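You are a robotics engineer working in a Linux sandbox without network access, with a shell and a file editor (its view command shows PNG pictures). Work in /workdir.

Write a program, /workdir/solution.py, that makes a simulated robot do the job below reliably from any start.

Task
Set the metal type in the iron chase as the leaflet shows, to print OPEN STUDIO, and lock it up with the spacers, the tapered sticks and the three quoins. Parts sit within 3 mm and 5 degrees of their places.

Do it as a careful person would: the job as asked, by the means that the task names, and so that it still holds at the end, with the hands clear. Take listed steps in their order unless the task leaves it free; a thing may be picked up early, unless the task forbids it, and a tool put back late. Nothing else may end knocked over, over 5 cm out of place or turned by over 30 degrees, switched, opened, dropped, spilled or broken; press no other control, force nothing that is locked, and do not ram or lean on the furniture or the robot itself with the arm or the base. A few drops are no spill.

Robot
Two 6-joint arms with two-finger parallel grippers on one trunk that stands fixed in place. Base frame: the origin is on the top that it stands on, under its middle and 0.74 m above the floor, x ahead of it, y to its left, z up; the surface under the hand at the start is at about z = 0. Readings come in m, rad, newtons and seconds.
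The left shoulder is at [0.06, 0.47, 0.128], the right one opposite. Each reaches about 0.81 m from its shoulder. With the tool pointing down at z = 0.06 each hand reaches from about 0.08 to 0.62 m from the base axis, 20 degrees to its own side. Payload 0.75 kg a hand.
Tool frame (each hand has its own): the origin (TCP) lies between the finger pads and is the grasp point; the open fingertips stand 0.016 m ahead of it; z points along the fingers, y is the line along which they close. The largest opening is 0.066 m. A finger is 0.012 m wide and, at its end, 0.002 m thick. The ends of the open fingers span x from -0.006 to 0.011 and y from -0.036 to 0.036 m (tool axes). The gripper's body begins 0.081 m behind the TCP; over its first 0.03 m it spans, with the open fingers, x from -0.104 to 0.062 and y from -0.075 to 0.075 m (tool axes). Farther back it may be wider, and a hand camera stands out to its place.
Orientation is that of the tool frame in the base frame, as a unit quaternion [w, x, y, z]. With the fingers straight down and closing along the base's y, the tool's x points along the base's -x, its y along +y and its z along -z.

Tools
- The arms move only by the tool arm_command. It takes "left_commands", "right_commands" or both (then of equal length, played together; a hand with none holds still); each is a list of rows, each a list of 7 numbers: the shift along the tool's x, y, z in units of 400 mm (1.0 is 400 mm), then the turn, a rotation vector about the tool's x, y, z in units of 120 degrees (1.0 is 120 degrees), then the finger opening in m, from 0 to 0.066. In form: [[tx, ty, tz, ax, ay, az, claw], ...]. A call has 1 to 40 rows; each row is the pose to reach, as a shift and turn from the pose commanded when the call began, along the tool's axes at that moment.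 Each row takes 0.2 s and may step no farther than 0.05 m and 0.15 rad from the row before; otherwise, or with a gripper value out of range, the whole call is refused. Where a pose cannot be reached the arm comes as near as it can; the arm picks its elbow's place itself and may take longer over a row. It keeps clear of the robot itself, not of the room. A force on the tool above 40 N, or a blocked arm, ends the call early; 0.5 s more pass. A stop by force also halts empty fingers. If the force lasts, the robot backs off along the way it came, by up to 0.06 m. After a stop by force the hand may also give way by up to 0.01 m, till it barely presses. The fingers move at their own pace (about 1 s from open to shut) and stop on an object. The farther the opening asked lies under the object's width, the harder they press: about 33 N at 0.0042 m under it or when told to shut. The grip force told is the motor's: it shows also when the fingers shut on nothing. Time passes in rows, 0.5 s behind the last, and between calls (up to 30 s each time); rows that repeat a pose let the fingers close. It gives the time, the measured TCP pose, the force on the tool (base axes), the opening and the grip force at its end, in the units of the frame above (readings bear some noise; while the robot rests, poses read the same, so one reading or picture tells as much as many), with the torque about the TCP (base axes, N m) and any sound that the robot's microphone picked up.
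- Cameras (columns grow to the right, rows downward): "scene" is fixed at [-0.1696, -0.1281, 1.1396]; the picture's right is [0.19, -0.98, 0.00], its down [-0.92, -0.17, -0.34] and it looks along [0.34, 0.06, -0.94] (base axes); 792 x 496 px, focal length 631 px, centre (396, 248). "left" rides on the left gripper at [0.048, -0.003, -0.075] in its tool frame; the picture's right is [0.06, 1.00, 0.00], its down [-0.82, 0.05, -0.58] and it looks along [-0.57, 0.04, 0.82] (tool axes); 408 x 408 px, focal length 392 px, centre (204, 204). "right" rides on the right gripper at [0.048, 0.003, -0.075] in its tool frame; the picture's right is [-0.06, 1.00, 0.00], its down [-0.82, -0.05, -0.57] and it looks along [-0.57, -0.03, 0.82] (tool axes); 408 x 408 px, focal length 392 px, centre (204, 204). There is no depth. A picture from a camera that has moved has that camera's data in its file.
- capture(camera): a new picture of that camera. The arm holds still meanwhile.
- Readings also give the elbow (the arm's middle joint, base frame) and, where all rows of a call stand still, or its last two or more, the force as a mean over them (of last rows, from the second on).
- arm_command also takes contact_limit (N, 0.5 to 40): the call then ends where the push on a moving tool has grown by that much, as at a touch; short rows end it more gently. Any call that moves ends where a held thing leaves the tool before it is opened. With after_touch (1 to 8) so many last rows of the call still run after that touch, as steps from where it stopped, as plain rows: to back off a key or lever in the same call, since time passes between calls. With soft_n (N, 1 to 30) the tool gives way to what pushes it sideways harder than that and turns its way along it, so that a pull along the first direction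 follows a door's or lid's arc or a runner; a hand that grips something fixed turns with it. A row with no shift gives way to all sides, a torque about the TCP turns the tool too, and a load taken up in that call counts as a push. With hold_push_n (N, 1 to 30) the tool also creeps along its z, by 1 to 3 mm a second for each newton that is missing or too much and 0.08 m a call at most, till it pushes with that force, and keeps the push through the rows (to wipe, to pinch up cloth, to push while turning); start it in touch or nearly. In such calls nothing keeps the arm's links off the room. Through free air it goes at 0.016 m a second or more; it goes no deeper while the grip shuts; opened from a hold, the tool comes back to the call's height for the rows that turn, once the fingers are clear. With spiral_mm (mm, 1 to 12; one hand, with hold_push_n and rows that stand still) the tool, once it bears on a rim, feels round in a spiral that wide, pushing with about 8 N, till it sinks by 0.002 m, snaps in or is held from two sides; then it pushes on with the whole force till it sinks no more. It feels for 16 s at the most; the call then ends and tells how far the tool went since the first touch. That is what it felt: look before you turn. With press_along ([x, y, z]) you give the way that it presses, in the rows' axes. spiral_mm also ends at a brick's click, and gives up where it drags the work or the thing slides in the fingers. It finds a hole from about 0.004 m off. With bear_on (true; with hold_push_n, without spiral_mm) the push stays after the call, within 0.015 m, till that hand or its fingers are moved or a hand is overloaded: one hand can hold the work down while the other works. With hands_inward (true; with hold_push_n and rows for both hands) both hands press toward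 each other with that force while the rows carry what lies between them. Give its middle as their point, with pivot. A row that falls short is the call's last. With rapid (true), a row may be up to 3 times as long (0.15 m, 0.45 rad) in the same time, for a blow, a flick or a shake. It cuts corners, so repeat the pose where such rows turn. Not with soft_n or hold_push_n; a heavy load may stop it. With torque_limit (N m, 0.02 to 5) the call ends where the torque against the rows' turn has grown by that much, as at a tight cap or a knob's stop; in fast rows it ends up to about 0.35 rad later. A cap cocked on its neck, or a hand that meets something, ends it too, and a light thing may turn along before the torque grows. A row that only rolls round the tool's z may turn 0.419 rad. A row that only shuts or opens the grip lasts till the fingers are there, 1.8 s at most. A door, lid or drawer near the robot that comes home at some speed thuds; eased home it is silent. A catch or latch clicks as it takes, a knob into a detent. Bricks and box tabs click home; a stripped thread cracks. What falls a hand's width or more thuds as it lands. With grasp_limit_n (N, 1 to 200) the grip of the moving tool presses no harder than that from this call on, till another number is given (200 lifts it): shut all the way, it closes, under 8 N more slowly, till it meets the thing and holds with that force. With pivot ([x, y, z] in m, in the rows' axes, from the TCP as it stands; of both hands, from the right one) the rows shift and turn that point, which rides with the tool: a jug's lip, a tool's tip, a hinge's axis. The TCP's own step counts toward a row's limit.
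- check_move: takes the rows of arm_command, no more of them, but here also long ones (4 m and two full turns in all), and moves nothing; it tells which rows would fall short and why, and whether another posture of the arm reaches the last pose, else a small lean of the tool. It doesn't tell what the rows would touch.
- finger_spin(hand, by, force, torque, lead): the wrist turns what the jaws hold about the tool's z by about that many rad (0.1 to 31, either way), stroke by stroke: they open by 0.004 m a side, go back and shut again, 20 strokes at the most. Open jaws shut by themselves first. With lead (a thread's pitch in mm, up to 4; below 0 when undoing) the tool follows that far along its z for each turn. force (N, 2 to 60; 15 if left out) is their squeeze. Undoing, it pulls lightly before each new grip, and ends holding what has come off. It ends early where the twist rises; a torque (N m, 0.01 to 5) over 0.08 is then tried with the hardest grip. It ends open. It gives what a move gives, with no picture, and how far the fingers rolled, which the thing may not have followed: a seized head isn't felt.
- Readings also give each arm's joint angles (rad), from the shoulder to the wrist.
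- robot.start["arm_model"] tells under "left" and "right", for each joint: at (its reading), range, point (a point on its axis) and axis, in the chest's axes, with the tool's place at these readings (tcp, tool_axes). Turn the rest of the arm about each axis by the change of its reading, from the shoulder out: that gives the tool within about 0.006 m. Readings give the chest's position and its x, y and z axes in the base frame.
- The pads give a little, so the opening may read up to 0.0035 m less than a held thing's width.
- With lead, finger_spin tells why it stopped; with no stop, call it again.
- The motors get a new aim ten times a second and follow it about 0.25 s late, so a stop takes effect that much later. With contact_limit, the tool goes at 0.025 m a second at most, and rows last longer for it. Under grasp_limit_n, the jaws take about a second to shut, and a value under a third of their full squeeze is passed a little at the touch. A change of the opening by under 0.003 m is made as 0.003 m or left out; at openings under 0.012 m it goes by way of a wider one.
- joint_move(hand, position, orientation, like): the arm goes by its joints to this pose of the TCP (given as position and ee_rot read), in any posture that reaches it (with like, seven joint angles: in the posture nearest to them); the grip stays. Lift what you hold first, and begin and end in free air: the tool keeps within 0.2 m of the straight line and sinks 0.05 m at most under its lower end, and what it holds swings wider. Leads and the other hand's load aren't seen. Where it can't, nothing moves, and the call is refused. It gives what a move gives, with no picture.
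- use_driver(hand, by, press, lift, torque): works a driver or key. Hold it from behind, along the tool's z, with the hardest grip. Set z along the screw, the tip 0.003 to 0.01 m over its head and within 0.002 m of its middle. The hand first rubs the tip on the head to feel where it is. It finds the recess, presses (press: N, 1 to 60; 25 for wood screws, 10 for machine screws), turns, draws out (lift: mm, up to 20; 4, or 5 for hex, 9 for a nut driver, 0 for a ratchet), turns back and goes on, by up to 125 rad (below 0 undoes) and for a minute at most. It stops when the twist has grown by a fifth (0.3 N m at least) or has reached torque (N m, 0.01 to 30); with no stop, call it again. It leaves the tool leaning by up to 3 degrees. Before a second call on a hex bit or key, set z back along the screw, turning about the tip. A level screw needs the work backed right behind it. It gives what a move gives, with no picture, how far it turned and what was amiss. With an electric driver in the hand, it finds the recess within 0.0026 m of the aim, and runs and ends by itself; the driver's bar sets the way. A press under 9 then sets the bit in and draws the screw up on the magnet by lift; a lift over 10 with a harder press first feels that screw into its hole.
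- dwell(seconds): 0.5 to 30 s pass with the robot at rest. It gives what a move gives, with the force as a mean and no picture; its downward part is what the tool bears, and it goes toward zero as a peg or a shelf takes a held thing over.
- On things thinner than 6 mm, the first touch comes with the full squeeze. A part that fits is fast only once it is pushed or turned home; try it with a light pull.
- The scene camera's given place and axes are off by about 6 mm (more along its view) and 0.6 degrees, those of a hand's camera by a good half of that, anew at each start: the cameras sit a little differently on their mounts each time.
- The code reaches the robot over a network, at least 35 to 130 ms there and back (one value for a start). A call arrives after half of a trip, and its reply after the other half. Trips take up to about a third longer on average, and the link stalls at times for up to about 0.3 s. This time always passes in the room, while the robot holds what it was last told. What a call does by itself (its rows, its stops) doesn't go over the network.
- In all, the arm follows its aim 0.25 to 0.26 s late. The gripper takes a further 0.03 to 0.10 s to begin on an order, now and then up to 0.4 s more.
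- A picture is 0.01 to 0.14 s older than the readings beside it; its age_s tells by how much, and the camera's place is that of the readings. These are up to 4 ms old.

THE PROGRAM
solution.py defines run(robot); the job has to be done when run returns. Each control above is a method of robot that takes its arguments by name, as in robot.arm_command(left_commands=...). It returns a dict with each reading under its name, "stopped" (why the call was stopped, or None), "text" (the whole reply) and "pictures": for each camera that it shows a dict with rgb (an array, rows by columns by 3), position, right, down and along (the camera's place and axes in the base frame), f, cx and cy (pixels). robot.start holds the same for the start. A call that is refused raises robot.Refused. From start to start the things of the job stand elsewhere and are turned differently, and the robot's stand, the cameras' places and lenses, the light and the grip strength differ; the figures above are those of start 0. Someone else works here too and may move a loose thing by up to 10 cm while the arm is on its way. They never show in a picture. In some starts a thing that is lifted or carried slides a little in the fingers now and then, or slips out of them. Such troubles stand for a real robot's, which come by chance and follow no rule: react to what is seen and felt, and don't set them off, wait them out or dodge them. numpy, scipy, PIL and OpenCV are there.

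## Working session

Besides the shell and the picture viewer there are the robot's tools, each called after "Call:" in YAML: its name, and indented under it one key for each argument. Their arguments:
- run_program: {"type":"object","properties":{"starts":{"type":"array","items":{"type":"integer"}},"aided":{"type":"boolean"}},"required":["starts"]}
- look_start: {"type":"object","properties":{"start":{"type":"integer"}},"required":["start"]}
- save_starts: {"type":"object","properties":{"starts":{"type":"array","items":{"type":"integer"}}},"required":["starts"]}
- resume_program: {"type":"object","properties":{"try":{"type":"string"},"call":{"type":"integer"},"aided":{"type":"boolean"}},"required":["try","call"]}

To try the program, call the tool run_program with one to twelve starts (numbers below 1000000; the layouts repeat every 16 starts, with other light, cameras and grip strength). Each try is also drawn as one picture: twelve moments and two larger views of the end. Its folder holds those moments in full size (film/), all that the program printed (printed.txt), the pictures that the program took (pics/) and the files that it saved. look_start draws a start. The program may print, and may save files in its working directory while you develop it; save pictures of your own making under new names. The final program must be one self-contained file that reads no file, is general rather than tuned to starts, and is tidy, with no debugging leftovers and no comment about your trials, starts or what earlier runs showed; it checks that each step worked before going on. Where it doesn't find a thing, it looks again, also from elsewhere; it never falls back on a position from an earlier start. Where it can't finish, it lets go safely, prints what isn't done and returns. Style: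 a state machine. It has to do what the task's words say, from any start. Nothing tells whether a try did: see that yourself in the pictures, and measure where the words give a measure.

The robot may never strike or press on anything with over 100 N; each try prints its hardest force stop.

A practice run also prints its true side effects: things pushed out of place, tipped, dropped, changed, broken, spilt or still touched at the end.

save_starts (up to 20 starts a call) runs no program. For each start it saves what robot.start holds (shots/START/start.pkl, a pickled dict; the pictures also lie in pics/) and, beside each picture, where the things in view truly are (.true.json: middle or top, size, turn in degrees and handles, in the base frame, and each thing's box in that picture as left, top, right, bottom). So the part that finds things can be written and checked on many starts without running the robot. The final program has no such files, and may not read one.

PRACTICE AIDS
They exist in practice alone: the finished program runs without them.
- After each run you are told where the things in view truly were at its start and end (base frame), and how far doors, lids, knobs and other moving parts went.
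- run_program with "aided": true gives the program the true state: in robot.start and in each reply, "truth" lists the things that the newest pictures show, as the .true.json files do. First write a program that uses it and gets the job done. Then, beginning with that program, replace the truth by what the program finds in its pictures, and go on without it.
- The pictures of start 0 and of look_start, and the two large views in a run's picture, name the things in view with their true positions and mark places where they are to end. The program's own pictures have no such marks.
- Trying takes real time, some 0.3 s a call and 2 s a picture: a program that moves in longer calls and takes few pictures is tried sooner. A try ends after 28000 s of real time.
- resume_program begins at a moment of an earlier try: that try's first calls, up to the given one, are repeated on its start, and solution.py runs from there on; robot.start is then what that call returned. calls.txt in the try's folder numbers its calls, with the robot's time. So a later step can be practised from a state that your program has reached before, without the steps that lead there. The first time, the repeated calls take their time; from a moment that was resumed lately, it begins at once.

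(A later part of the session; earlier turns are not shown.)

View /workdir/runs/002_start9/pics/000_scene.png

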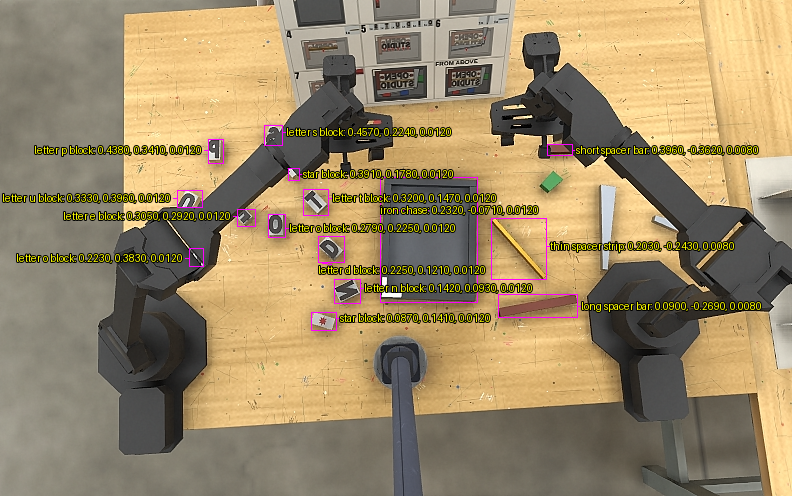

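```bash
cd /workdir; cat > util.py <<'EOF'
import numpy as np, json, pickle
def cam(p):
    return np.array(p['position'],float), np.array([p['right'],p['down'],p['along']],float).T, p['f'], p['cx'], p['cy']
def backproj(p,uv,z=0):
    C,R,f,cx,cy=cam(p)
    d=R@np.array([(uv[0]-cx)/f,(uv[1]-cy)/f,1])
    return C+d*(z-C[2])/d[2]
def proj(p,X):
    C,R,f,cx,cy=cam(p)
    q=(np.asarray(X)-C)@R
    return np.stack([cx+f*q[...,0]/q[...,2],cy+f*q[...,1]/q[...,2]],-1)
def start(s): return pickle.load(open(f'/workdir/shots/{s}/start.pkl','rb'))
EOF
python3 -c "
from util import *
p=start(0)['pictures']['scene']
print(backproj(p,(287,112)),backproj(p,(490,128)))
p=start(1)['pictures']['scene']
print(backproj(p,(1219-792,157)),backproj(p,(1380-792,260)))
for z in (0.2,0.25,0.3,0.35):print(backproj(p,(1270-792,27),z),backproj(p,(1467-792,145),z))
p=start(5)['pictures']['scene']
print(backproj(p,(1055-792,275)))
for z in (0.2,0.25,0.3,0.35):print(backproj(p,(990-792,182),z),backproj(p,(1090-792,94),z))
"

```

```text
[0.49083122 0.22807106 0.        ] [ 0.53168713 -0.19286557  0.        ]
[0.51256746 0.15115492 0.        ] [ 0.55412302 -0.26667     0.        ]
[0.72015979 0.20702607 0.2       ] [ 0.74848717 -0.2489835   0.2       ]
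[0.67722914 0.18076981 0.25      ] [ 0.70392231 -0.24893253  0.25      ]
[0.6342985  0.15451355 0.3       ] [ 0.65935746 -0.24888156  0.3       ]
[0.59136786 0.12825728 0.35      ] [ 0.61479261 -0.24883059  0.35      ]
[0.55776361 0.26169192 0.        ]
[0.77350034 0.20948435 0.2       ] [ 0.75959743 -0.21597663  0.2       ]
[0.73158657 0.24054867 0.25      ] [ 0.71822182 -0.16844328  0.25      ]
[0.6896728  0.27161299 0.3       ] [ 0.67684622 -0.12090992  0.3       ]
[0.64775903 0.30267731 0.35      ] [ 0.63547061 -0.07337657  0.35      ]
```

```bash
cd /workdir; cat > solution.py <<'EOF'
import numpy as np
from scipy.spatial.transform import Rotation as Rot
DOWN=np.array([[-1,0,0],[0,1,0],[0,0,-1.]])
def quat(R):
    q=Rot.from_matrix(R).as_quat(); return [float(q[3]),float(q[0]),float(q[1]),float(q[2])]
def run(robot):
    bl=np.array([0.491,0.228,0]); br=np.array([0.532,-0.193,0])
    u=(br-bl)/np.linalg.norm(br-bl); n=np.array([-u[1],u[0],0])
    up=n*np.sin(0.35)+np.array([0,0,np.cos(0.35)])
    yaw=np.arctan2(n[1],n[0])
    r=robot.joint_move(hand='left',position=[0.3,0.4,0.25],orientation=quat(DOWN)); print(r['text'])
    for row,(h,pitch) in enumerate([(0.23,35),(0.145,30),(0.055,12)]):
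        for col in range(3):
            P=bl+u*(0.07+0.14*col)+up*h
            R=Rot.from_euler('z',yaw).as_matrix()@Rot.from_euler('y',-np.radians(pitch)).as_matrix()@DOWN
            along=R@np.array([-0.57,-0.03,0.82]); down=R@np.array([-0.82,-0.05,-0.57])
            C=P-along*0.16+down*0.025
            T=C-R@np.array([0.048,0.003,-0.075])
            try:
                r=robot.joint_move(hand='right',position=T.tolist(),orientation=quat(R))
                print(T,r['right_position'],r['clock'])
                r=robot.capture(camera='right')
            except robot.Refused as e: print('refused',e)
    print(r['text']); print(r.keys())
    print([a for a in dir(robot) if not a.startswith('_')])
EOF
```

```text
(no output)
```

Call:
run_program:
  starts: [0]
  aided: true

```text
start 0: the program ran to its end; ended at 5 s after 13 calls; force stops 0; side effects: none; picture: runs/003_start0/film.png
truly, at the start (base frame, m): iron chase middle [0.266, -0.03, 0.012], turned -96.0 degrees; short spacer bar middle [0.331, -0.285, 0.008], turned -46.0 degrees; long spacer bar middle [0.112, 0.076, 0.008], turned 69.0 degrees; star block middle [0.383, 0.244, 0.012], turned -139.0 degrees; letter n block middle [0.3, 0.299, 0.012], turned -86.0 degrees; letter e block middle [0.277, 0.377, 0.012], turned -88.0 degrees; letter p block middle [0.278, 0.139, 0.012], turned 16.0 degrees; letter o block middle [0.451, 0.355, 0.012], turned 67.0 degrees; star block middle [0.18, 0.356, 0.012], turned -48.0 degrees; letter o block middle [0.037, 0.273, 0.012], turned -76.0 degrees; letter i block middle [0.103, -0.114, 0.012], turned -99.0 degrees; letter d block middle [0.419, 0.457, 0.012], turned 18.0 degrees; letter u block middle [0.374, 0.183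, 0.012], turned 60.0 degrees; letter t block middle [0.182, 0.279, 0.012], turned 81.0 degrees; letter s block middle [0.094, 0.292, 0.012], turned -171.0 degrees; thin spacer strip middle [0.471, -0.43, 0.008], turned 81.0 degrees
truly, at the end (base frame, m): iron chase middle [0.266, -0.03, 0.012], turned -96.0 degrees; short spacer bar middle [0.331, -0.285, 0.008], turned -46.0 degrees; long spacer bar middle [0.112, 0.076, 0.008], turned 69.0 degrees; star block middle [0.383, 0.244, 0.012], turned -139.0 degrees; letter n block middle [0.3, 0.299, 0.012], turned -86.0 degrees; letter e block middle [0.277, 0.377, 0.012], turned -88.0 degrees; letter p block middle [0.278, 0.139, 0.012], turned 16.0 degrees; letter o block middle [0.451, 0.355, 0.012], turned 67.0 degrees; star block middle [0.18, 0.356, 0.012], turned -48.0 degrees; letter o block middle [0.037, 0.273, 0.012], turned -76.0 degrees; letter i block middle [0.103, -0.114, 0.012], turned -99.0 degrees; letter d block middle [0.419, 0.457, 0.012], turned 18.0 degrees; letter u block middle [0.374, 0.183, 0.012], turned 60.0 degrees; letter t block middle [0.182, 0.279, 0.012], turned 81.0 degrees; letter s block middle [0.094, 0.292, 0.012], turned -171.0 degrees; thin spacer strip middle [0.471, -0.43, 0.008], turned 81.0 degrees
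clock: 1.4
left_position: [0.3013, 0.3991, 0.2464]
left_ee_rot: [-0.008, -0.001, 1.0, 0.003]
left_ft_force: [5.2, -2.7, 3.8]
left_wrist_torque: [-0.02, 0.24, 0.01]
left_width: 0.0659
left_gripper_force: 0.0
left_joint angles: [0.286, -0.342, 0.0, 1.861, 0.0, 1.639, 0.288]
left_elbow: [0.017, 0.483, 0.4309]
right_position: [0.2778, -0.0773, 0.2491]
right_ee_rot: [-0.004, -0.002, 1.0, -0.007]
right_ft_force: [-2.3, -4.3, -3.1]
right_wrist_torque: [0.11, -0.2, 0.01]
right_width: 0.0659
right_gripper_force: 0.0
right_joint angles: [1.063, 0.347, 0.0, 1.026, 0.002, 1.785, 1.059]
right_elbow: [0.1371, -0.332, 0.39]
chest position: [-0.0001, 0.0001, 0.1279]
chest axes: [[1.0, 0.0001, 0.0], [-0.0001, 1.0, 0.0], [0.0, 0.0, 1.0]]
refused it found no way there; nothing moved
refused it found no way there; nothing moved
[ 0.54464146 -0.11787924  0.2607448 ] [0.544, -0.1204, 0.2503] 2.7
refused it found no way there; nothing moved
refused it found no way there; nothing moved
[ 0.51973242 -0.12030506  0.18587053] [0.5212, -0.1206, 0.1639] 4.0
refused it found no way there; nothing moved
refused it found no way there; nothing moved
[ 0.50696447 -0.12154849  0.1158564 ] [0.5054, -0.1236, 0.107] 5.1
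taken
dict_keys(['stopped', 'text', 'taken', 'truth', 'pictures'])
['Refused', 'start']
```

```bash
cd /workdir; ls runs/003_start0 runs/003_start0/pics; cat runs/003_start0/calls.txt; python3 -c "
from PIL import Image
import glob
fs=sorted(glob.glob('runs/003_start0/pics/*right.png'))[1:]
W=Image.new('RGB',(612*len(fs),612))
for i,f in enumerate(fs): W.paste(Image.open(f).rotate(180).resize((612,612),Image.LANCZOS),(612*i,0))
W.save('view/a.png')
"
```

```text
runs/003_start0:
calls.txt
film
film.png
pics
printed.txt
solution.py

runs/003_start0/pics:
000_left.json
000_left.png
000_right.json
000_right.png
000_scene.json
000_scene.png
005_right.json
005_right.png
009_right.json
009_right.png
014_right.json
014_right.png
1 1.4 s joint_move
2 2.7 s joint_move
3 2.8 s capture
4 4.0 s joint_move
5 4.0 s capture
6 5.1 s joint_move
7 5.2 s capture
```

View /workdir/view/a.png

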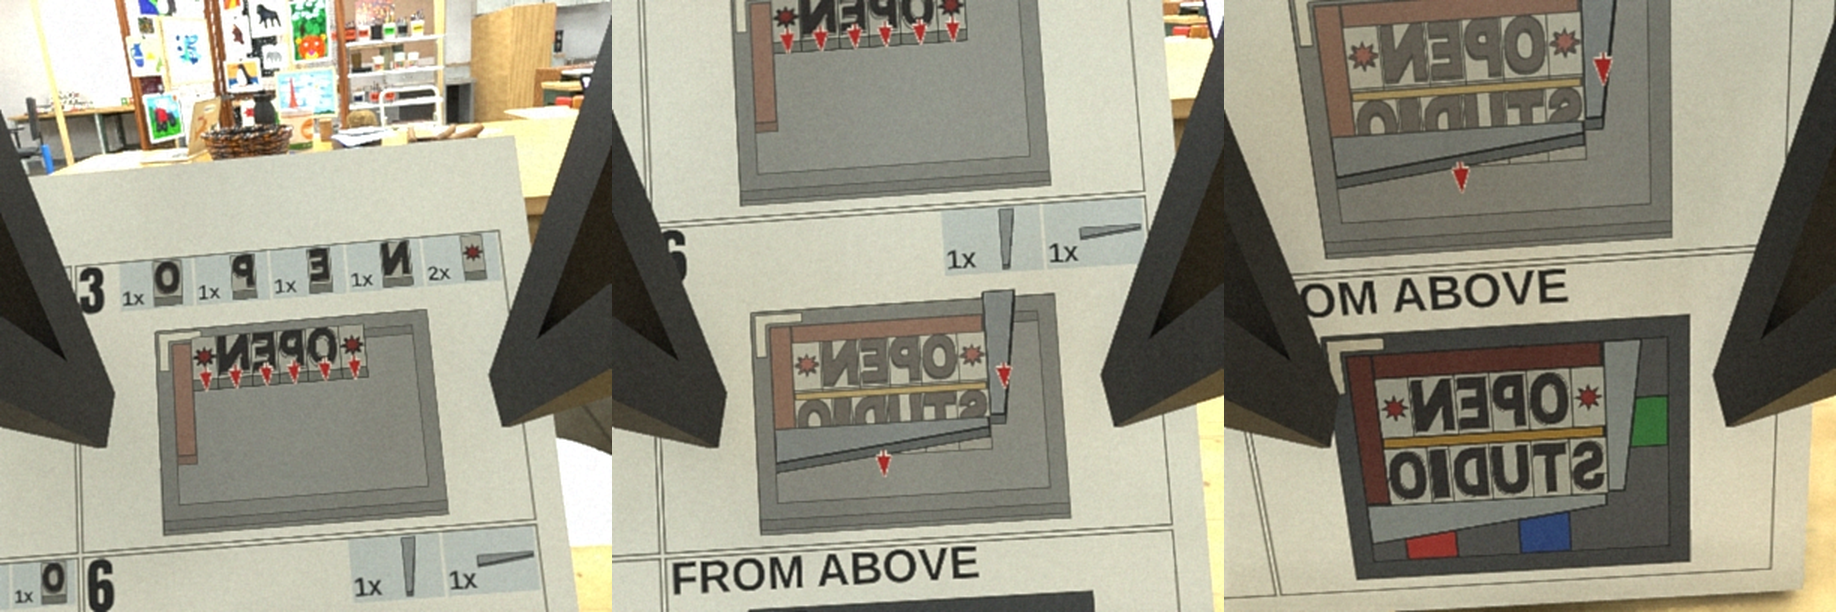

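```bash
cd /workdir; cat > solution.py <<'EOF'
import numpy as np
from scipy.spatial.transform import Rotation as Rot
DOWN=np.array([[-1,0,0],[0,1,0],[0,0,-1.]])
def quat(R):
    q=Rot.from_matrix(R).as_quat(); return [float(q[3]),float(q[0]),float(q[1]),float(q[2])]
def run(robot):
    bl=np.array([0.491,0.228,0]); br=np.array([0.532,-0.193,0])
    u=(br-bl)/np.linalg.norm(br-bl); n=np.array([-u[1],u[0],0])
    up=n*np.sin(0.35)+np.array([0,0,np.cos(0.35)])
    yaw=np.arctan2(n[1],n[0])
    def shot(hand,col,h,pitch,dyaw,dist):
        P=bl+u*(0.075+0.135*col)+up*h
        R=Rot.from_euler('z',yaw+np.radians(dyaw)).as_matrix()@Rot.from_euler('y',-np.radians(pitch)).as_matrix()@DOWN
        along=R@np.array([-0.57,0,0.82]); down=R@np.array([-0.82,0,-0.57])
        C=P-along*dist+down*0.02
        T=C-R@np.array([0.048,0.003,-0.075])
        try:
            r=robot.joint_move(hand=hand,position=T.tolist(),orientation=quat(R))
            print(T,r[hand+'_position'],r['clock'])
            r=robot.capture(camera=hand)
        except robot.Refused as e: print('refused',e)
    shot('right',2,0.05,14,5,0.135)
    r=robot.joint_move(hand='right',position=[0.3,-0.4,0.25],orientation=quat(DOWN))
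    for h,pitch in [(0.235,35),(0.145,30),(0.058,16)]:
        shot('left',0,h,pitch,-5,0.16)
        shot('left',1,h,pitch,-25,0.16)
EOF
```

```text
(no output)
```

Call:
run_program:
  starts: [0]

```text
start 0: the program ran to its end; ended at 10 s after 14 calls; force stops 0; side effects: none; picture: runs/004_start0/film.png
truly, at the start (base frame, m): iron chase middle [0.266, -0.03, 0.012], turned -96.0 degrees; short spacer bar middle [0.331, -0.285, 0.008], turned -46.0 degrees; long spacer bar middle [0.112, 0.076, 0.008], turned 69.0 degrees; star block middle [0.383, 0.244, 0.012], turned -139.0 degrees; letter n block middle [0.3, 0.299, 0.012], turned -86.0 degrees; letter e block middle [0.277, 0.377, 0.012], turned -88.0 degrees; letter p block middle [0.278, 0.139, 0.012], turned 16.0 degrees; letter o block middle [0.451, 0.355, 0.012], turned 67.0 degrees; star block middle [0.18, 0.356, 0.012], turned -48.0 degrees; letter o block middle [0.037, 0.273, 0.012], turned -76.0 degrees; letter i block middle [0.103, -0.114, 0.012], turned -99.0 degrees; letter d block middle [0.419, 0.457, 0.012], turned 18.0 degrees; letter u block middle [0.374, 0.183, 0.012], turned 60.0 degrees; letter t block middle [0.182, 0.279, 0.012], turned 81.0 degrees; letter s block middle [0.094, 0.292, 0.012], turned -171.0 degrees; thin spacer strip middle [0.471, -0.43, 0.008], turned 81.0 degrees
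truly, at the end (base frame, m): iron chase middle [0.266, -0.03, 0.012], turned -96.0 degrees; short spacer bar middle [0.331, -0.285, 0.008], turned -46.0 degrees; long spacer bar middle [0.112, 0.076, 0.008], turned 69.0 degrees; star block middle [0.383, 0.244, 0.012], turned -139.0 degrees; letter n block middle [0.3, 0.299, 0.012], turned -86.0 degrees; letter e block middle [0.277, 0.377, 0.012], turned -88.0 degrees; letter p block middle [0.278, 0.139, 0.012], turned 16.0 degrees; letter o block middle [0.451, 0.355, 0.012], turned 67.0 degrees; star block middle [0.18, 0.356, 0.012], turned -48.0 degrees; letter o block middle [0.037, 0.273, 0.012], turned -76.0 degrees; letter i block middle [0.103, -0.114, 0.012], turned -99.0 degrees; letter d block middle [0.419, 0.457, 0.012], turned 18.0 degrees; letter u block middle [0.374, 0.183, 0.012], turned 60.0 degrees; letter t block middle [0.182, 0.279, 0.012], turned 81.0 degrees; letter s block middle [0.094, 0.292, 0.012], turned -171.0 degrees; thin spacer strip middle [0.471, -0.43, 0.008], turned 81.0 degrees
[ 0.51888211 -0.12098367  0.08963344] [0.5181, -0.1238, 0.0843] 1.4
[0.51777653 0.1575679  0.26075542] [0.5148, 0.1583, 0.2508] 4.7
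refused it found no way there; nothing moved
[0.49077842 0.15461309 0.18135236] [0.4921, 0.155, 0.1639] 5.8
[0.50608256 0.0399508  0.18135236] [0.5048, 0.0417, 0.1707] 7.2
[0.47370076 0.15184531 0.11207783] [0.4723, 0.152, 0.0944] 8.6
[0.48828652 0.03286132 0.11207783] [0.4873, 0.0352, 0.1017] 10.1
```

```bash
cd /workdir; python3 -c "
from PIL import Image
import glob
fs=[f for f in sorted(glob.glob('runs/004_start0/pics/*.png')) if '000_' not in f]
print(fs)
W=Image.new('RGB',(612*3,612*2))
for i,f in enumerate(fs): W.paste(Image.open(f).rotate(180).resize((612,612),Image.LANCZOS),(612*(i%3),612*(i//3)))
W.save('view/a.png')
"
```

```text
['runs/004_start0/pics/002_right.png', 'runs/004_start0/pics/005_left.png', 'runs/004_start0/pics/009_left.png', 'runs/004_start0/pics/011_left.png', 'runs/004_start0/pics/013_left.png', 'runs/004_start0/pics/015_left.png']
```

View /workdir/view/a.png

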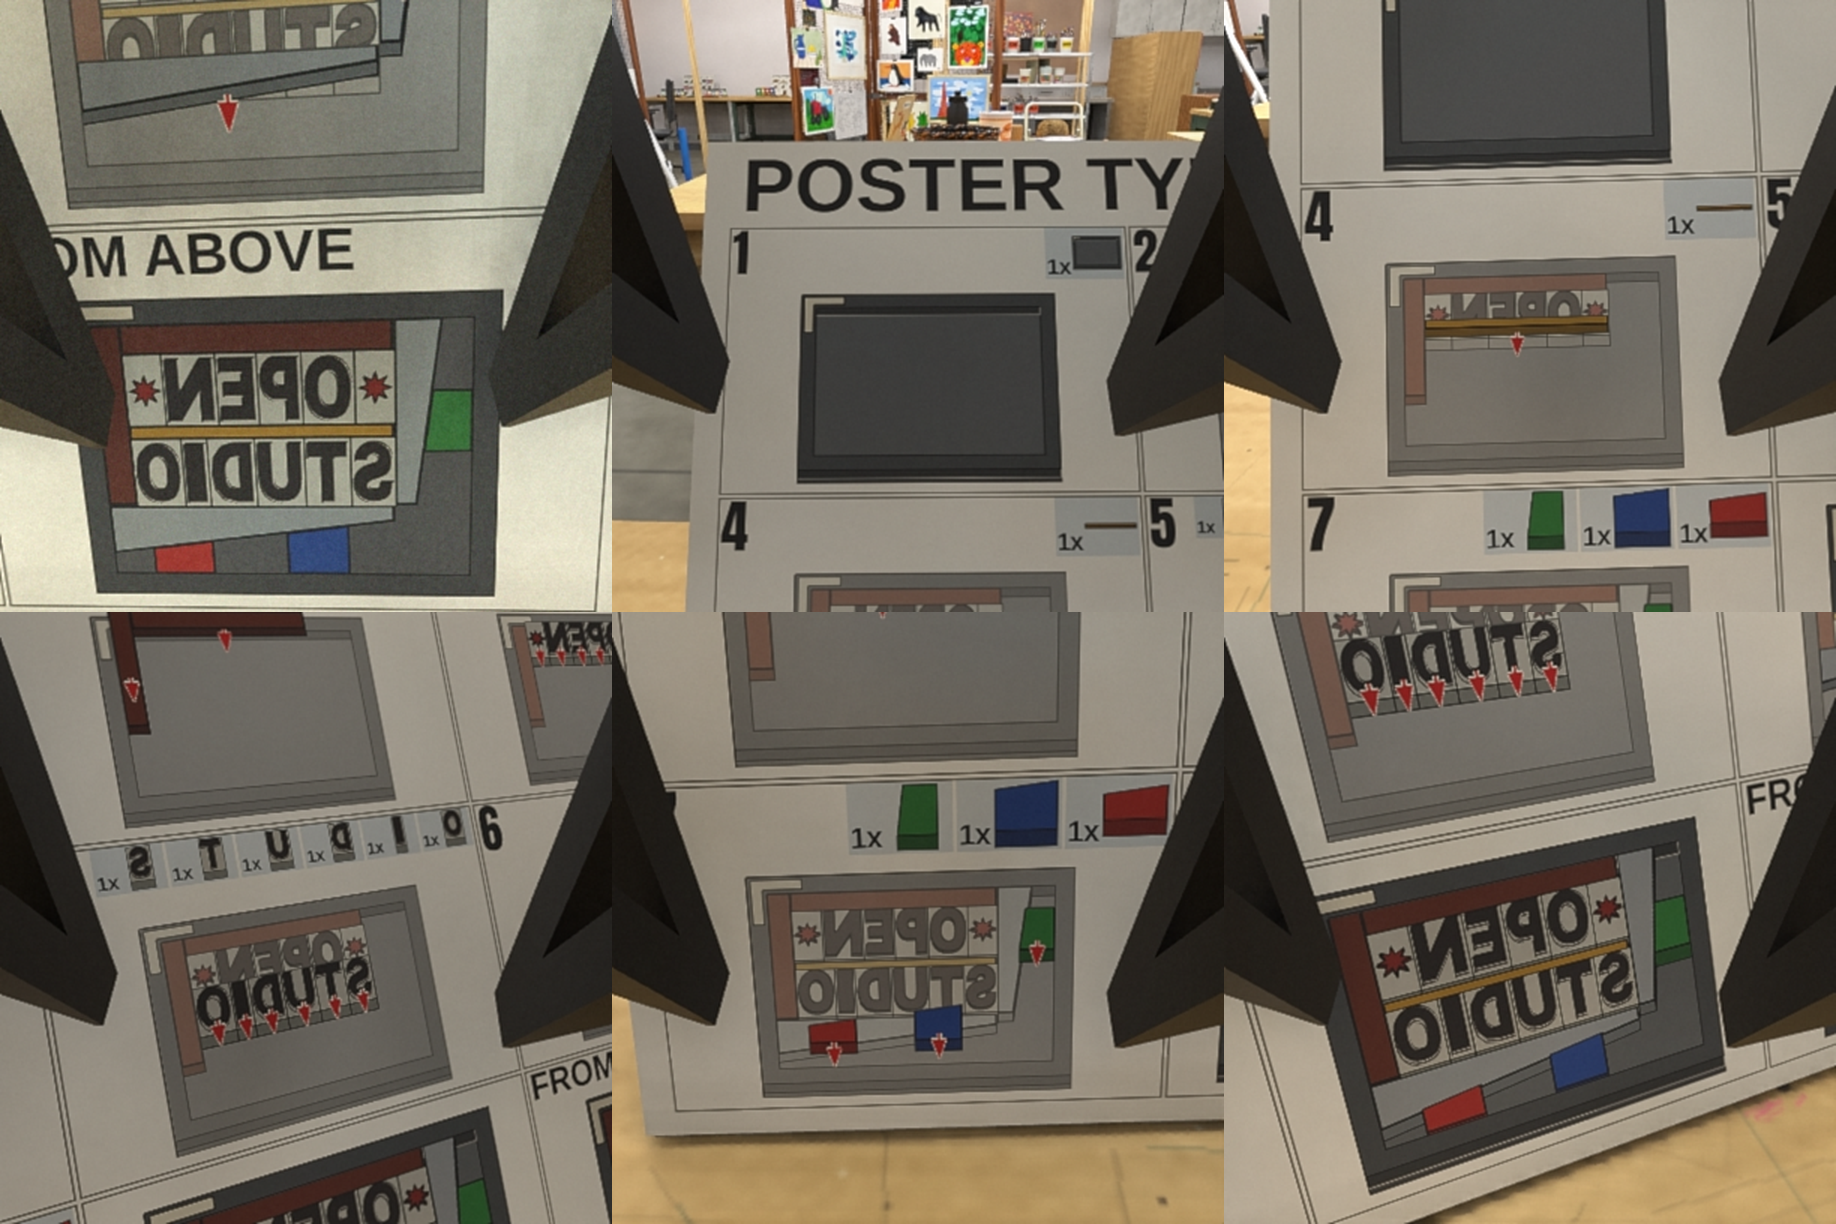

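```bash
cd /workdir; python3 -c "
from PIL import Image
a=Image.open('runs/003_start0/pics/014_right.png').rotate(180).crop((50,195,330,400)).resize((280*5,205*5),Image.BICUBIC)
a.save('view/a.png')
"
```

```text
(no output)
```

View /workdir/view/a.png

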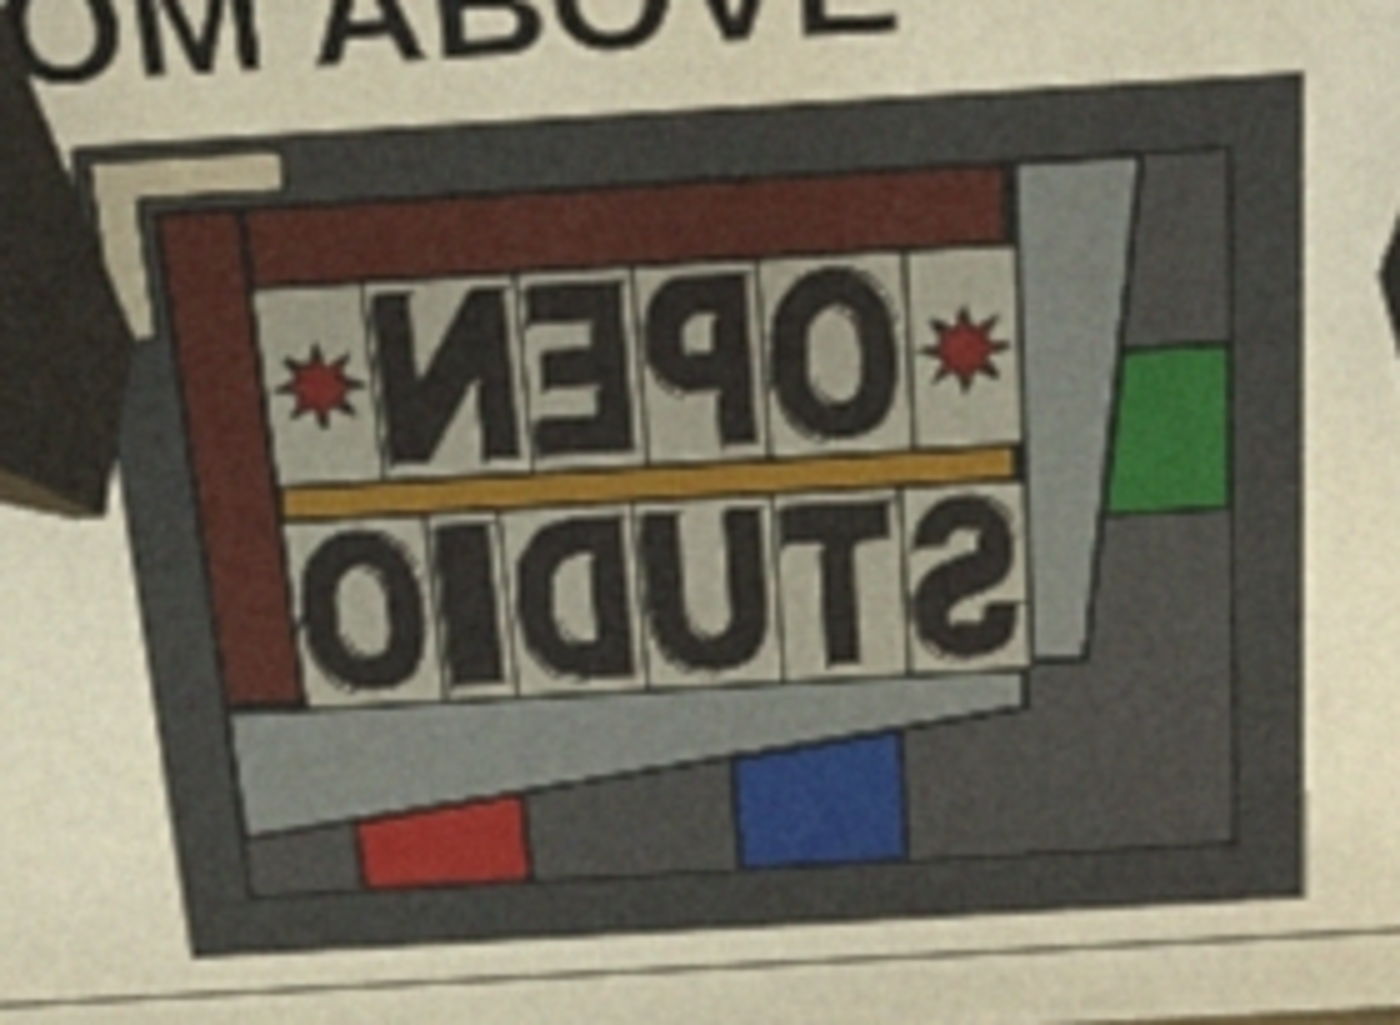

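```bash
cd /workdir; python3 -c "
import cv2,numpy as np
a=cv2.imread('view/a.png')
src=np.float32([[76,149],[1302,73],[1302,894],[192,956]])
S=6
dst=np.float32([[0,0],[237,0],[237,181],[0,181]])
H=cv2.getPerspectiveTransform(src,dst)
def T(n,*p):
    print(n,np.round(cv2.perspectiveTransform(np.float32(p)[None],H)[0],1).tolist())
T('inner',(155,211),(1227,148),(1235,842),(250,898))
T('short',(155,211),(243,207),(301,704),(229,709))
T('long',(243,207),(1005,165),(1007,243),(252,288))
T('row1',(252,290),(362,283),(515,274),(633,267),(757,261),(904,251),(1017,244),(1019,446),(281,487))
T('thin',(281,489),(1013,449),(1014,477),(283,519))
T('row2',(285,523),(426,515),(504,510),(632,504),(772,496),(903,488),(1024,482),(1031,668),(303,706))
T('sstick',(1018,162),(1139,155),(1087,660),(1031,663))
T('lstick',(231,713),(1023,673),(1024,708),(245,836))
T('green',(1124,347),(1229,341),(1231,508),(1105,516))
T('blue',(733,757),(902,730),(907,858),(741,869))
T('red',(357,820),(523,794),(530,881),(365,889))
T('mark',(90,162),(282,152),(283,191),(140,200),(153,338))
H2=cv2.getPerspectiveTransform(src,dst*S+30)
cv2.imwrite('view/plan.png',cv2.warpPerspective(a,H2,(237*S+60,181*S+60)))
"
python3 - <<'EOF'
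import json,glob,collections
D=collections.defaultdict(set)
for f in glob.glob('/workdir/shots/*/pics/*.true.json'):
    for t in json.load(open(f))['things']:
        D[t['name']].add((tuple(t['size']),tuple(t['foot_top_z']),tuple(k for k in t if k not in('name','centre','size','yaw','tilt','foot_top_z','box'))))
for k,v in D.items(): print(k,v)
EOF
```

```text
inner [[13.699999809265137, 13.600000381469727], [222.5, 14.199999809265137], [222.89999389648438, 167.5], [14.100000381469727, 167.60000610351562]]
short [[13.699999809265137, 13.600000381469727], [30.899999618530273, 13.899999618530273], [30.0, 122.5], [15.0, 122.69999694824219]]
long [[30.899999618530273, 13.899999618530273], [179.5, 14.800000190734863], [179.39999389648438, 30.899999618530273], [30.700000762939453, 30.700000762939453]]
row1 [[30.600000381469727, 31.100000381469727], [52.400001525878906, 31.0], [82.5999984741211, 31.100000381469727], [105.9000015258789, 31.100000381469727], [130.3000030517578, 31.399999618530273], [159.10000610351562, 31.200000762939453], [181.3000030517578, 31.200000762939453], [180.3000030517578, 74.0999984741211], [31.5, 73.5]]
thin [[31.399999618530273, 73.9000015258789], [179.10000610351562, 74.69999694824219], [179.10000610351562, 80.80000305175781], [31.100000381469727, 80.5]]
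row2 [[31.399999618530273, 81.5], [60.099998474121094, 81.5], [75.9000015258789, 81.4000015258789], [101.9000015258789, 81.80000305175781], [130.1999969482422, 81.80000305175781], [156.6999969482422, 81.80000305175781], [181.10000610351562, 82.0], [181.1999969482422, 123.9000015258789], [30.399999618530273, 123.0]]
sstick [[182.0, 14.399999618530273], [205.5, 14.5], [192.8000030517578, 122.80000305175781], [181.3000030517578, 122.69999694824219]]
lstick [[15.300000190734863, 123.5999984741211], [179.60000610351562, 124.9000015258789], [179.5, 133.0], [14.800000190734863, 152.6999969482422]]
green [[201.8000030517578, 54.20000076293945], [222.60000610351562, 54.20000076293945], [222.6999969482422, 90.4000015258789], [197.1999969482422, 90.5999984741211]]
blue [[118.5999984741211, 140.60000610351562], [154.0, 136.5], [153.6999969482422, 166.89999389648438], [118.5999984741211, 167.3000030517578]]
red [[38.70000076293945, 150.39999389648438], [74.0999984741211, 146.5], [73.80000305175781, 167.3000030517578], [38.70000076293945, 167.0]]
mark [[2.299999952316284, 2.799999952316284], [39.79999923706055, 3.200000047683716], [39.099998474121094, 11.100000381469727], [11.0, 11.100000381469727], [9.899999618530273, 39.900001525878906]]
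iron chase {((0.237, 0.181, 0.024), (0.0, 0.024), ())}
short spacer bar {((0.017, 0.108, 0.016), (0.0, 0.016), ())}
long spacer bar {((0.149, 0.017, 0.016), (0.0, 0.016), ())}
star block {((0.022, 0.042, 0.023), (0.0, 0.023), ())}
letter n block {((0.03, 0.042, 0.023), (0.0, 0.023), ())}
letter e block {((0.023, 0.042, 0.023), (0.0, 0.023), ())}
letter p block {((0.024, 0.042, 0.023), (0.0, 0.023), ())}
letter o block {((0.029, 0.042, 0.023), (0.0, 0.023), ())}
letter i block {((0.015, 0.042, 0.023), (0.0, 0.023), ())}
letter d block {((0.027, 0.042, 0.023), (0.0, 0.023), ())}
letter u block {((0.028, 0.042, 0.023), (0.0, 0.023), ())}
letter t block {((0.026, 0.042, 0.023), (0.0, 0.023), ())}
letter s block {((0.025, 0.042, 0.023), (0.0, 0.023), ())}
thin spacer strip {((0.149, 0.008, 0.016), (0.0, 0.016), ())}
long tapered stick {((0.166, 0.03, 0.016), (0.0, 0.016), ())}
```

```bash
cd /workdir
python3 - <<'EOF'
import json,numpy as np
from util import *
from scipy.optimize import least_squares
from scipy.spatial.transform import Rotation as Rot
def corners(t):
    s=np.array(t['size'])/2; R=Rot.from_euler('z',t['yaw'],degrees=True).as_matrix()
    c=np.array([[a,b,d] for a in(-1,1) for b in(-1,1) for d in(-1,1)])*s
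    return c@R.T+t['centre']
for s in range(16):
  for c in ('scene','left','right'):
    p=start(s)['pictures'][c]; T=[t for t in json.load(open(f'shots/{s}/pics/000_{c}.true.json'))['things'] if 'box' in t]
    h,w=p['rgb'].shape[:2]
    e=[]
    for t in T:
        uv=proj(p,corners(t)); b=np.r_[uv.min(0),uv.max(0)]
        B=np.array(t['box'])
        if B[0]>0 and B[1]>0 and B[2]<w and B[3]<h: e.append(B-b)
    if e: print(s,c,len(e),np.round(np.mean(e,0),1),np.round(np.std(e,0),1))
EOF
```

```text
0 scene 16 [ 0.1  2.8 -0.6  1.3] [0.8 1.3 0.7 1.3]
0 left 3 [  6.    7.3 -10.1  -6.8] [ 1.4 11.6 19.3  5.5]
1 scene 16 [ 6.3  3.2  2.9 -0.2] [7.2 2.4 3.  8.3]
1 left 4 [ 6.8 -2.3 -1.4 -8.6] [14.2  8.9  3.4  2. ]
2 scene 15 [-1.7  0.9 -4.9 -2. ] [4.7 3.3 3.4 3.9]
2 left 1 [  4.4 -16.9   0.5 -19.1] [0. 0. 0. 0.]
2 right 1 [18.4 51.4 -1.3 21.4] [0. 0. 0. 0.]
3 scene 16 [ 8.1  1.5  6.8 -0.2] [0.9 1.6 2.3 0.4]
3 left 4 [-18.3 -16.9 -21.3 -18.8] [1.8 4.  2.2 5. ]
3 right 1 [ 33.4  10.9 -22.7  10.3] [0. 0. 0. 0.]
4 scene 15 [ 9.3 10.7  6.5  5.2] [3.6 8.6 0.8 0.5]
4 left 3 [ -2.8 -40.4 -15.5 -53.4] [14.4  3.5  4.1 22.2]
4 right 1 [-4.7  3.3 -4.7  2. ] [0. 0. 0. 0.]
5 scene 15 [-2.3 -2.2 -3.9 -3.2] [4.7 0.4 1.  0.4]
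5 left 2 [-5.3  6.8 -7.2  3.1] [2.1 0.5 2.5 0.1]
6 scene 16 [ 8.6  1.2  4.7 -1.4] [10.2  4.8  2.7  0.3]
6 left 3 [14.  20.7 10.7 12.6] [4.1 4.8 2.9 3.6]
6 right 1 [22.6 14.2 15.6 23.5] [0. 0. 0. 0.]
7 scene 16 [ 0.7  2.6 -1.9 -1.2] [ 5.   0.9  2.1 12.3]
7 left 4 [  3.8 -11.7   3.2 -12.9] [0.5 0.5 0.4 0.5]
8 scene 15 [-1.8  0.1 -4.4 -3.3] [1.6 8.9 5.6 1.8]
8 left 4 [-18.1 -24.2 -18.7 -23.7] [4.1 5.  4.7 3.2]
8 right 1 [ -5.1  -0.5 -23.6  -2.8] [0. 0. 0. 0.]
9 scene 15 [ 8.2  1.2  3.4 -1.9] [2.7 3.2 6.3 3.5]
9 left 2 [-5.4  0.9 -8.1 -4.9] [1.1 0.8 2.5 3. ]
10 scene 16 [ 1.6 -1.6  0.6 -3.4] [1.5 3.6 1.1 1.3]
10 left 2 [-7.6 -1.4 -8.2 -3.6] [1.3 2.4 1.4 1.5]
10 right 2 [  7.5  11.4 -11.2  10.8] [ 1.1  0.4 17.8  1.2]
11 scene 16 [4.2 6.3 0.4 3.1] [1.9 4.6 5.9 2.9]
11 left 4 [-6.5  0.5 -8.1 -2.6] [0.9 1.  1.9 0.9]
12 scene 16 [-4.2  2.4 -5.6  0.7] [0.6 1.8 1.5 1.2]
12 left 3 [ -6.   -9.8 -14.  -14.1] [ 2.8  6.6 11.5  0.8]
13 scene 16 [ -1.5  -8.3  -2.9 -10.4] [0.6 1.  1.8 3.5]
13 left 2 [ 0.1 -3.4 -1.4 -7. ] [1.2 0.2 1.3 0.3]
13 right 1 [-13.1   0.2  -4.3  -0.3] [0. 0. 0. 0.]
14 scene 15 [2.2 3.5 1.2 1.4] [1.1 2.9 0.6 0.8]
14 left 3 [-13.2  10.5 -13.9   7.7] [0.  2.8 1.2 2.4]
14 right 2 [51.8 13.5 -3.  -6.6] [55.7  9.1  4.   7.2]
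15 scene 14 [-0.6 -2.  -3.5 -3.9] [0.9 0.8 6.1 5.4]
15 left 2 [13.3 -4.5 12.4 -6.1] [0.1 3.3 0.5 2.3]
15 right 1 [-0.6 18.7  0.6 15.9] [0. 0. 0. 0.]
```

```bash
cd /workdir; cat > exp_lib.py <<'EOF'
import numpy as np, pickle, time
from scipy.spatial.transform import Rotation as Rot
np.set_printoptions(precision=4,suppress=True,linewidth=200)
DOWN=np.array([[-1,0,0],[0,1,0],[0,0,-1.]])
def quat(R):
    q=Rot.from_matrix(R).as_quat(); return [float(q[3]),float(q[0]),float(q[1]),float(q[2])]
def mat(q): return Rot.from_quat([q[1],q[2],q[3],q[0]]).as_matrix()
def Rz(d): return Rot.from_euler('z',d,degrees=True).as_matrix()
def Ry(d): return Rot.from_euler('y',d,degrees=True).as_matrix()
def rv(R): return Rot.from_matrix(R).as_rotvec()
LOG=[]
class Arm:
    def __init__(s,robot,hand):
        s.robot=robot; s.hand=hand; s.take(robot.start); s.cp=s.p.copy(); s.cR=s.R.copy(); s.claw=0.066
    def take(s,r):
        h=s.hand; s.r=r
        s.p=np.array(r[h+'_position']); s.R=mat(r[h+'_ee_rot']); s.F=np.array(r[h+'_ft_force']); s.w=r[h+'_width']; s.q=np.array(r[h+'_joint angles'])
    def jm(s,p,R):
        r=s.robot.joint_move(hand=s.hand,position=list(map(float,p)),orientation=quat(R)); s.take(r); s.cp=np.array(p,float); s.cR=R; return r
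    def go(s,p,R=None,claw=None,step=0.04,hold=0,**kw):
        R=s.cR if R is None else R
        if claw is not None: s.claw=claw
        d=s.cR.T@(np.array(p)-s.cp); w=rv(s.cR.T@R)
        n=max(1,int(np.ceil(max(np.linalg.norm(d)/step,np.linalg.norm(w)/0.14))))
        rows=[[*map(float,d*k/n/0.4),*map(float,np.degrees(w)*k/n/120),s.claw] for k in list(range(1,n+1))+[n]*hold]
        t=time.time()
        r=s.robot.arm_command(**{s.hand+'_commands':rows},**kw); s.take(r); s.cp=np.array(p,float); s.cR=R
        s.dt=time.time()-t
        return r
    def err(s): return np.round((s.p-s.cp)*1000,1), np.round(np.degrees(rv(s.R@s.cR.T)),2)
    def pic(s,tag=''):
        r=s.robot.capture(camera=s.hand); p=r['pictures'][s.hand]
        LOG.append(dict(tag=tag,hand=s.hand,pic=p,p=s.p,R=s.R,q=s.q,w=s.w,cp=s.cp,cR=s.cR,truth=r.get('truth')))
        return p
def dump(): pickle.dump(LOG,open('log.pkl','wb'))
EOF
cat > e1.py <<'EOF'
def run(robot):
    import os; print(os.getcwd(), os.cpu_count())
    L=Arm(robot,'left')
    P=np.array([0.30,0.299,0.10]); R=Rz(4-90)@DOWN
    r=L.go(P,R); print(r['text'][-600:], list(r['pictures'].keys()), [k for k in r if 'left' not in k and 'right' not in k]); print(L.err(),L.dt)
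    for i in range(4):
        L.go(L.cp+(P-L.p),Rot.from_rotvec(rv(R@L.R.T)).as_matrix()@L.cR); print('corr',np.round((L.p-P)*1000,1),np.round(np.degrees(rv(L.R@R.T)),2),L.r['clock'],L.dt)
    t=time.time();L.pic('hover');print('pic',time.time()-t)
    for ax in range(3):
        for d in [1,1,1,1,1,1,-1,-1,-1,-1,-1,-1,-1,-1,-1,1,1,1]:
            v=np.zeros(3); v[ax]=d*0.001
            L.go(L.cp+v); print(np.round((L.p-P)*1000,1),end='')
        print()
    for w in (0.05,0.03,0.015,0.0):
        L.go(L.cp,claw=w); L.pic('w%g'%w); print(L.w,L.r['clock'])
    L.go(L.cp+[0,-0.05,-0.05],claw=0.0); print(L.err(),L.F)
    L.pic('low')
    r=L.go(L.cp+[0,0,-0.05],contact_limit=6); print(r['stopped'],L.p,L.F,r['clock']); print(r['text'][:300]);L.pic('touch')
    L.cp=L.p.copy()
    for i in range(8):
        r=L.go(L.cp+[0,0,-0.003],hold=2); print(r['stopped'],L.err(),L.p,L.F)
    L.pic('press')
    L.go(L.cp+[0,0,0.08]); print(L.err(),L.p,L.F)
    dump()
EOF
cat exp_lib.py e1.py > solution.py
```

```text
(no output)
```

Call:
run_program:
  starts: [0]
  aided: true

```text
start 0: the program ran to its end; ended at 64 s after 82 calls; force stops 1, the hardest at 42 N; side effects: none; picture: runs/005_start0/film.png
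truly, at the start (base frame, m): iron chase middle [0.266, -0.03, 0.012], turned -96.0 degrees; short spacer bar middle [0.331, -0.285, 0.008], turned -46.0 degrees; long spacer bar middle [0.112, 0.076, 0.008], turned 69.0 degrees; star block middle [0.383, 0.244, 0.012], turned -139.0 degrees; letter n block middle [0.3, 0.299, 0.012], turned -86.0 degrees; letter e block middle [0.277, 0.377, 0.012], turned -88.0 degrees; letter p block middle [0.278, 0.139, 0.012], turned 16.0 degrees; letter o block middle [0.451, 0.355, 0.012], turned 67.0 degrees; star block middle [0.18, 0.356, 0.012], turned -48.0 degrees; letter o block middle [0.037, 0.273, 0.012], turned -76.0 degrees; letter i block middle [0.103, -0.114, 0.012], turned -99.0 degrees; letter d block middle [0.419, 0.457, 0.012], turned 18.0 degrees; letter u block middle [0.374, 0.183, 0.012], turned 60.0 degrees; letter t block middle [0.182, 0.279, 0.012], turned 81.0 degrees; letter s block middle [0.094, 0.292, 0.012], turned -171.0 degrees; thin spacer strip middle [0.471, -0.43, 0.008], turned 81.0 degrees
truly, at the end (base frame, m): iron chase middle [0.266, -0.03, 0.012], turned -96.0 degrees; short spacer bar middle [0.331, -0.285, 0.008], turned -46.0 degrees; long spacer bar middle [0.112, 0.076, 0.008], turned 69.0 degrees; star block middle [0.383, 0.244, 0.012], turned -139.0 degrees; letter n block middle [0.3, 0.299, 0.012], turned -86.0 degrees; letter e block middle [0.277, 0.377, 0.012], turned -88.0 degrees; letter p block middle [0.278, 0.139, 0.012], turned 16.0 degrees; letter o block middle [0.451, 0.355, 0.012], turned 67.0 degrees; star block middle [0.18, 0.356, 0.012], turned -48.0 degrees; letter o block middle [0.037, 0.273, 0.012], turned -76.0 degrees; letter i block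 middle [0.103, -0.114, 0.012], turned -99.0 degrees; letter u block middle [0.374, 0.183, 0.012], turned 60.0 degrees; letter t block middle [0.182, 0.279, 0.012], turned 81.0 degrees; letter s block middle [0.094, 0.292, 0.012], turned -171.0 degrees; thin spacer strip middle [0.471, -0.43, 0.008], turned 81.0 degrees; long tapered stick middle [0.153, -0.353, 0.008], turned 165.0 degrees
 1.2 -0.7][-0.4  1.5 -0.6][1.  2.1 0.1][1.5 1.7 0.6][3.  1.9 1.1][3.1 1.8 1.2][3.2 1.8 1.3][3.2 1.8 1.3][3.  1.4 1.2][2.7 1.  1. ][1.7 0.7 0.7][ 0.5  1.1 -0.2][ 0.4  1.2 -0.2][-1.5  1.4 -1. ][-1.6  1.4 -1. ][-1.6  1.4 -1. ][-1.6  1.4 -1. ]
[-1.5  1.4 -0.9][-1.2  1.8 -0.9][-0.4  3.  -0.7][-0.1  4.  -0.8][ 0.1  4.3 -0.8][ 0.3  4.6 -0.9][ 0.4  4.9 -1. ][ 0.4  4.9 -0.9][ 0.2  4.6 -0.9][-0.4  3.6 -0.9][-0.5  3.4 -0.8][-0.9  2.5 -0.7][-1.5  1.9 -0.5][-1.9  1.  -0.4][-1.8  0.9 -0.2][-1.6  0.7 -0.1][-1.5  0.7 -0.1][-1.5  0.6  0. ]
[-1.4  0.6  0.1][-1.6  1.   0.5][-2.1  1.4  0.6][-2.   1.4  0.9][-2.   1.2  1.3][-2.2  1.5  2. ][-2.   1.4  2.4][-1.9  1.3  2.7][-1.5  1.   2.8][-0.5  0.1  2.9][-0.5  0.1  2.8][ 0.5 -0.4  2.7][ 0.5 -0.3  2.5][ 1.  -0.7  2.1][ 0.8 -0.5  1.2][ 0.7 -0.4  1.1][ 0.7 -0.3  1. ][ 0.5 -0.2  0.9]
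0.05 47.4
0.03 48.4
0.0149 49.4
0.0 50.4
(array([-2.9,  3.9,  0.7]), array([ 0.07,  0.41, -0.14])) [-4.   3.8  0.5]
stopped in row 2 (left hand): the force on the tool changed by as much as was asked; the commanded pose now lies on the row's line, as far along as the tool got [0.303  0.2489 0.0156] [ 1.4 -1.3  2.2] 54.0
clock: 54.0
left_position: [0.303, 0.2489, 0.0156]
left_ee_rot: [0.005, 0.683, 0.731, 0.001]
left_ft_force: [1.4, -1.3, 2.2]
left_wrist_torque: [-0.09, -0.07, -0.01]
left_width: 0.0
left_gripper_force: 25.2
left_joint angles: [0.74, 0.148, 0.0, 2.154, -0.003, 0.829, -0.761]
left_elbow: [0.1361, 0.39
None (array([0., 0., 3.]), array([-0.47, -0.5 ,  0.18])) [0.303  0.2489 0.0156] [ 1.9 -0.9  9.2]
None (array([0., 0., 6.]), array([-0.55, -0.59,  0.18])) [0.303  0.2489 0.0156] [-5.6  4.7 14.2]
None (array([0. , 0. , 8.9]), array([-0.55, -0.59,  0.18])) [0.303  0.2489 0.0155] [-6.1  6.6 23.5]
None (array([ 0. ,  0. , 11.9]), array([-0.55, -0.59,  0.18])) [0.303  0.2489 0.0155] [-8.9  8.2 33.1]
stopped in row 3 (left hand): the force on the tool passed its limit at 42 N (the readings are from after the stop); the commanded pose is now the measured one (array([ 1.1,  0.1, 15.3]), array([-0.54, -0.75,  0.26])) [0.3041 0.249  0.0159] [-1.2  1.9 -0.1]
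None (array([ 1. ,  0.1, 18.3]), array([-0.54, -0.75,  0.26])) [0.304  0.249  0.0159] [-1.2  2.3  3.8]
None (array([ 1.2,  0.2, 21.2]), array([-0.54, -0.75,  0.26])) [0.3042 0.2491 0.0158] [-3.6  3.8 14.6]
None (array([ 1.2,  0.2, 24.1]), array([-0.54, -0.75,  0.26])) [0.3042 0.2491 0.0157] [-5.8  5.4 24.4]
(array([-2.2,  3.1,  7.8]), array([0.4 , 0.09, 0.26])) [0.3008 0.252  0.0794] [ 0.8  0.7 -3.9]
```

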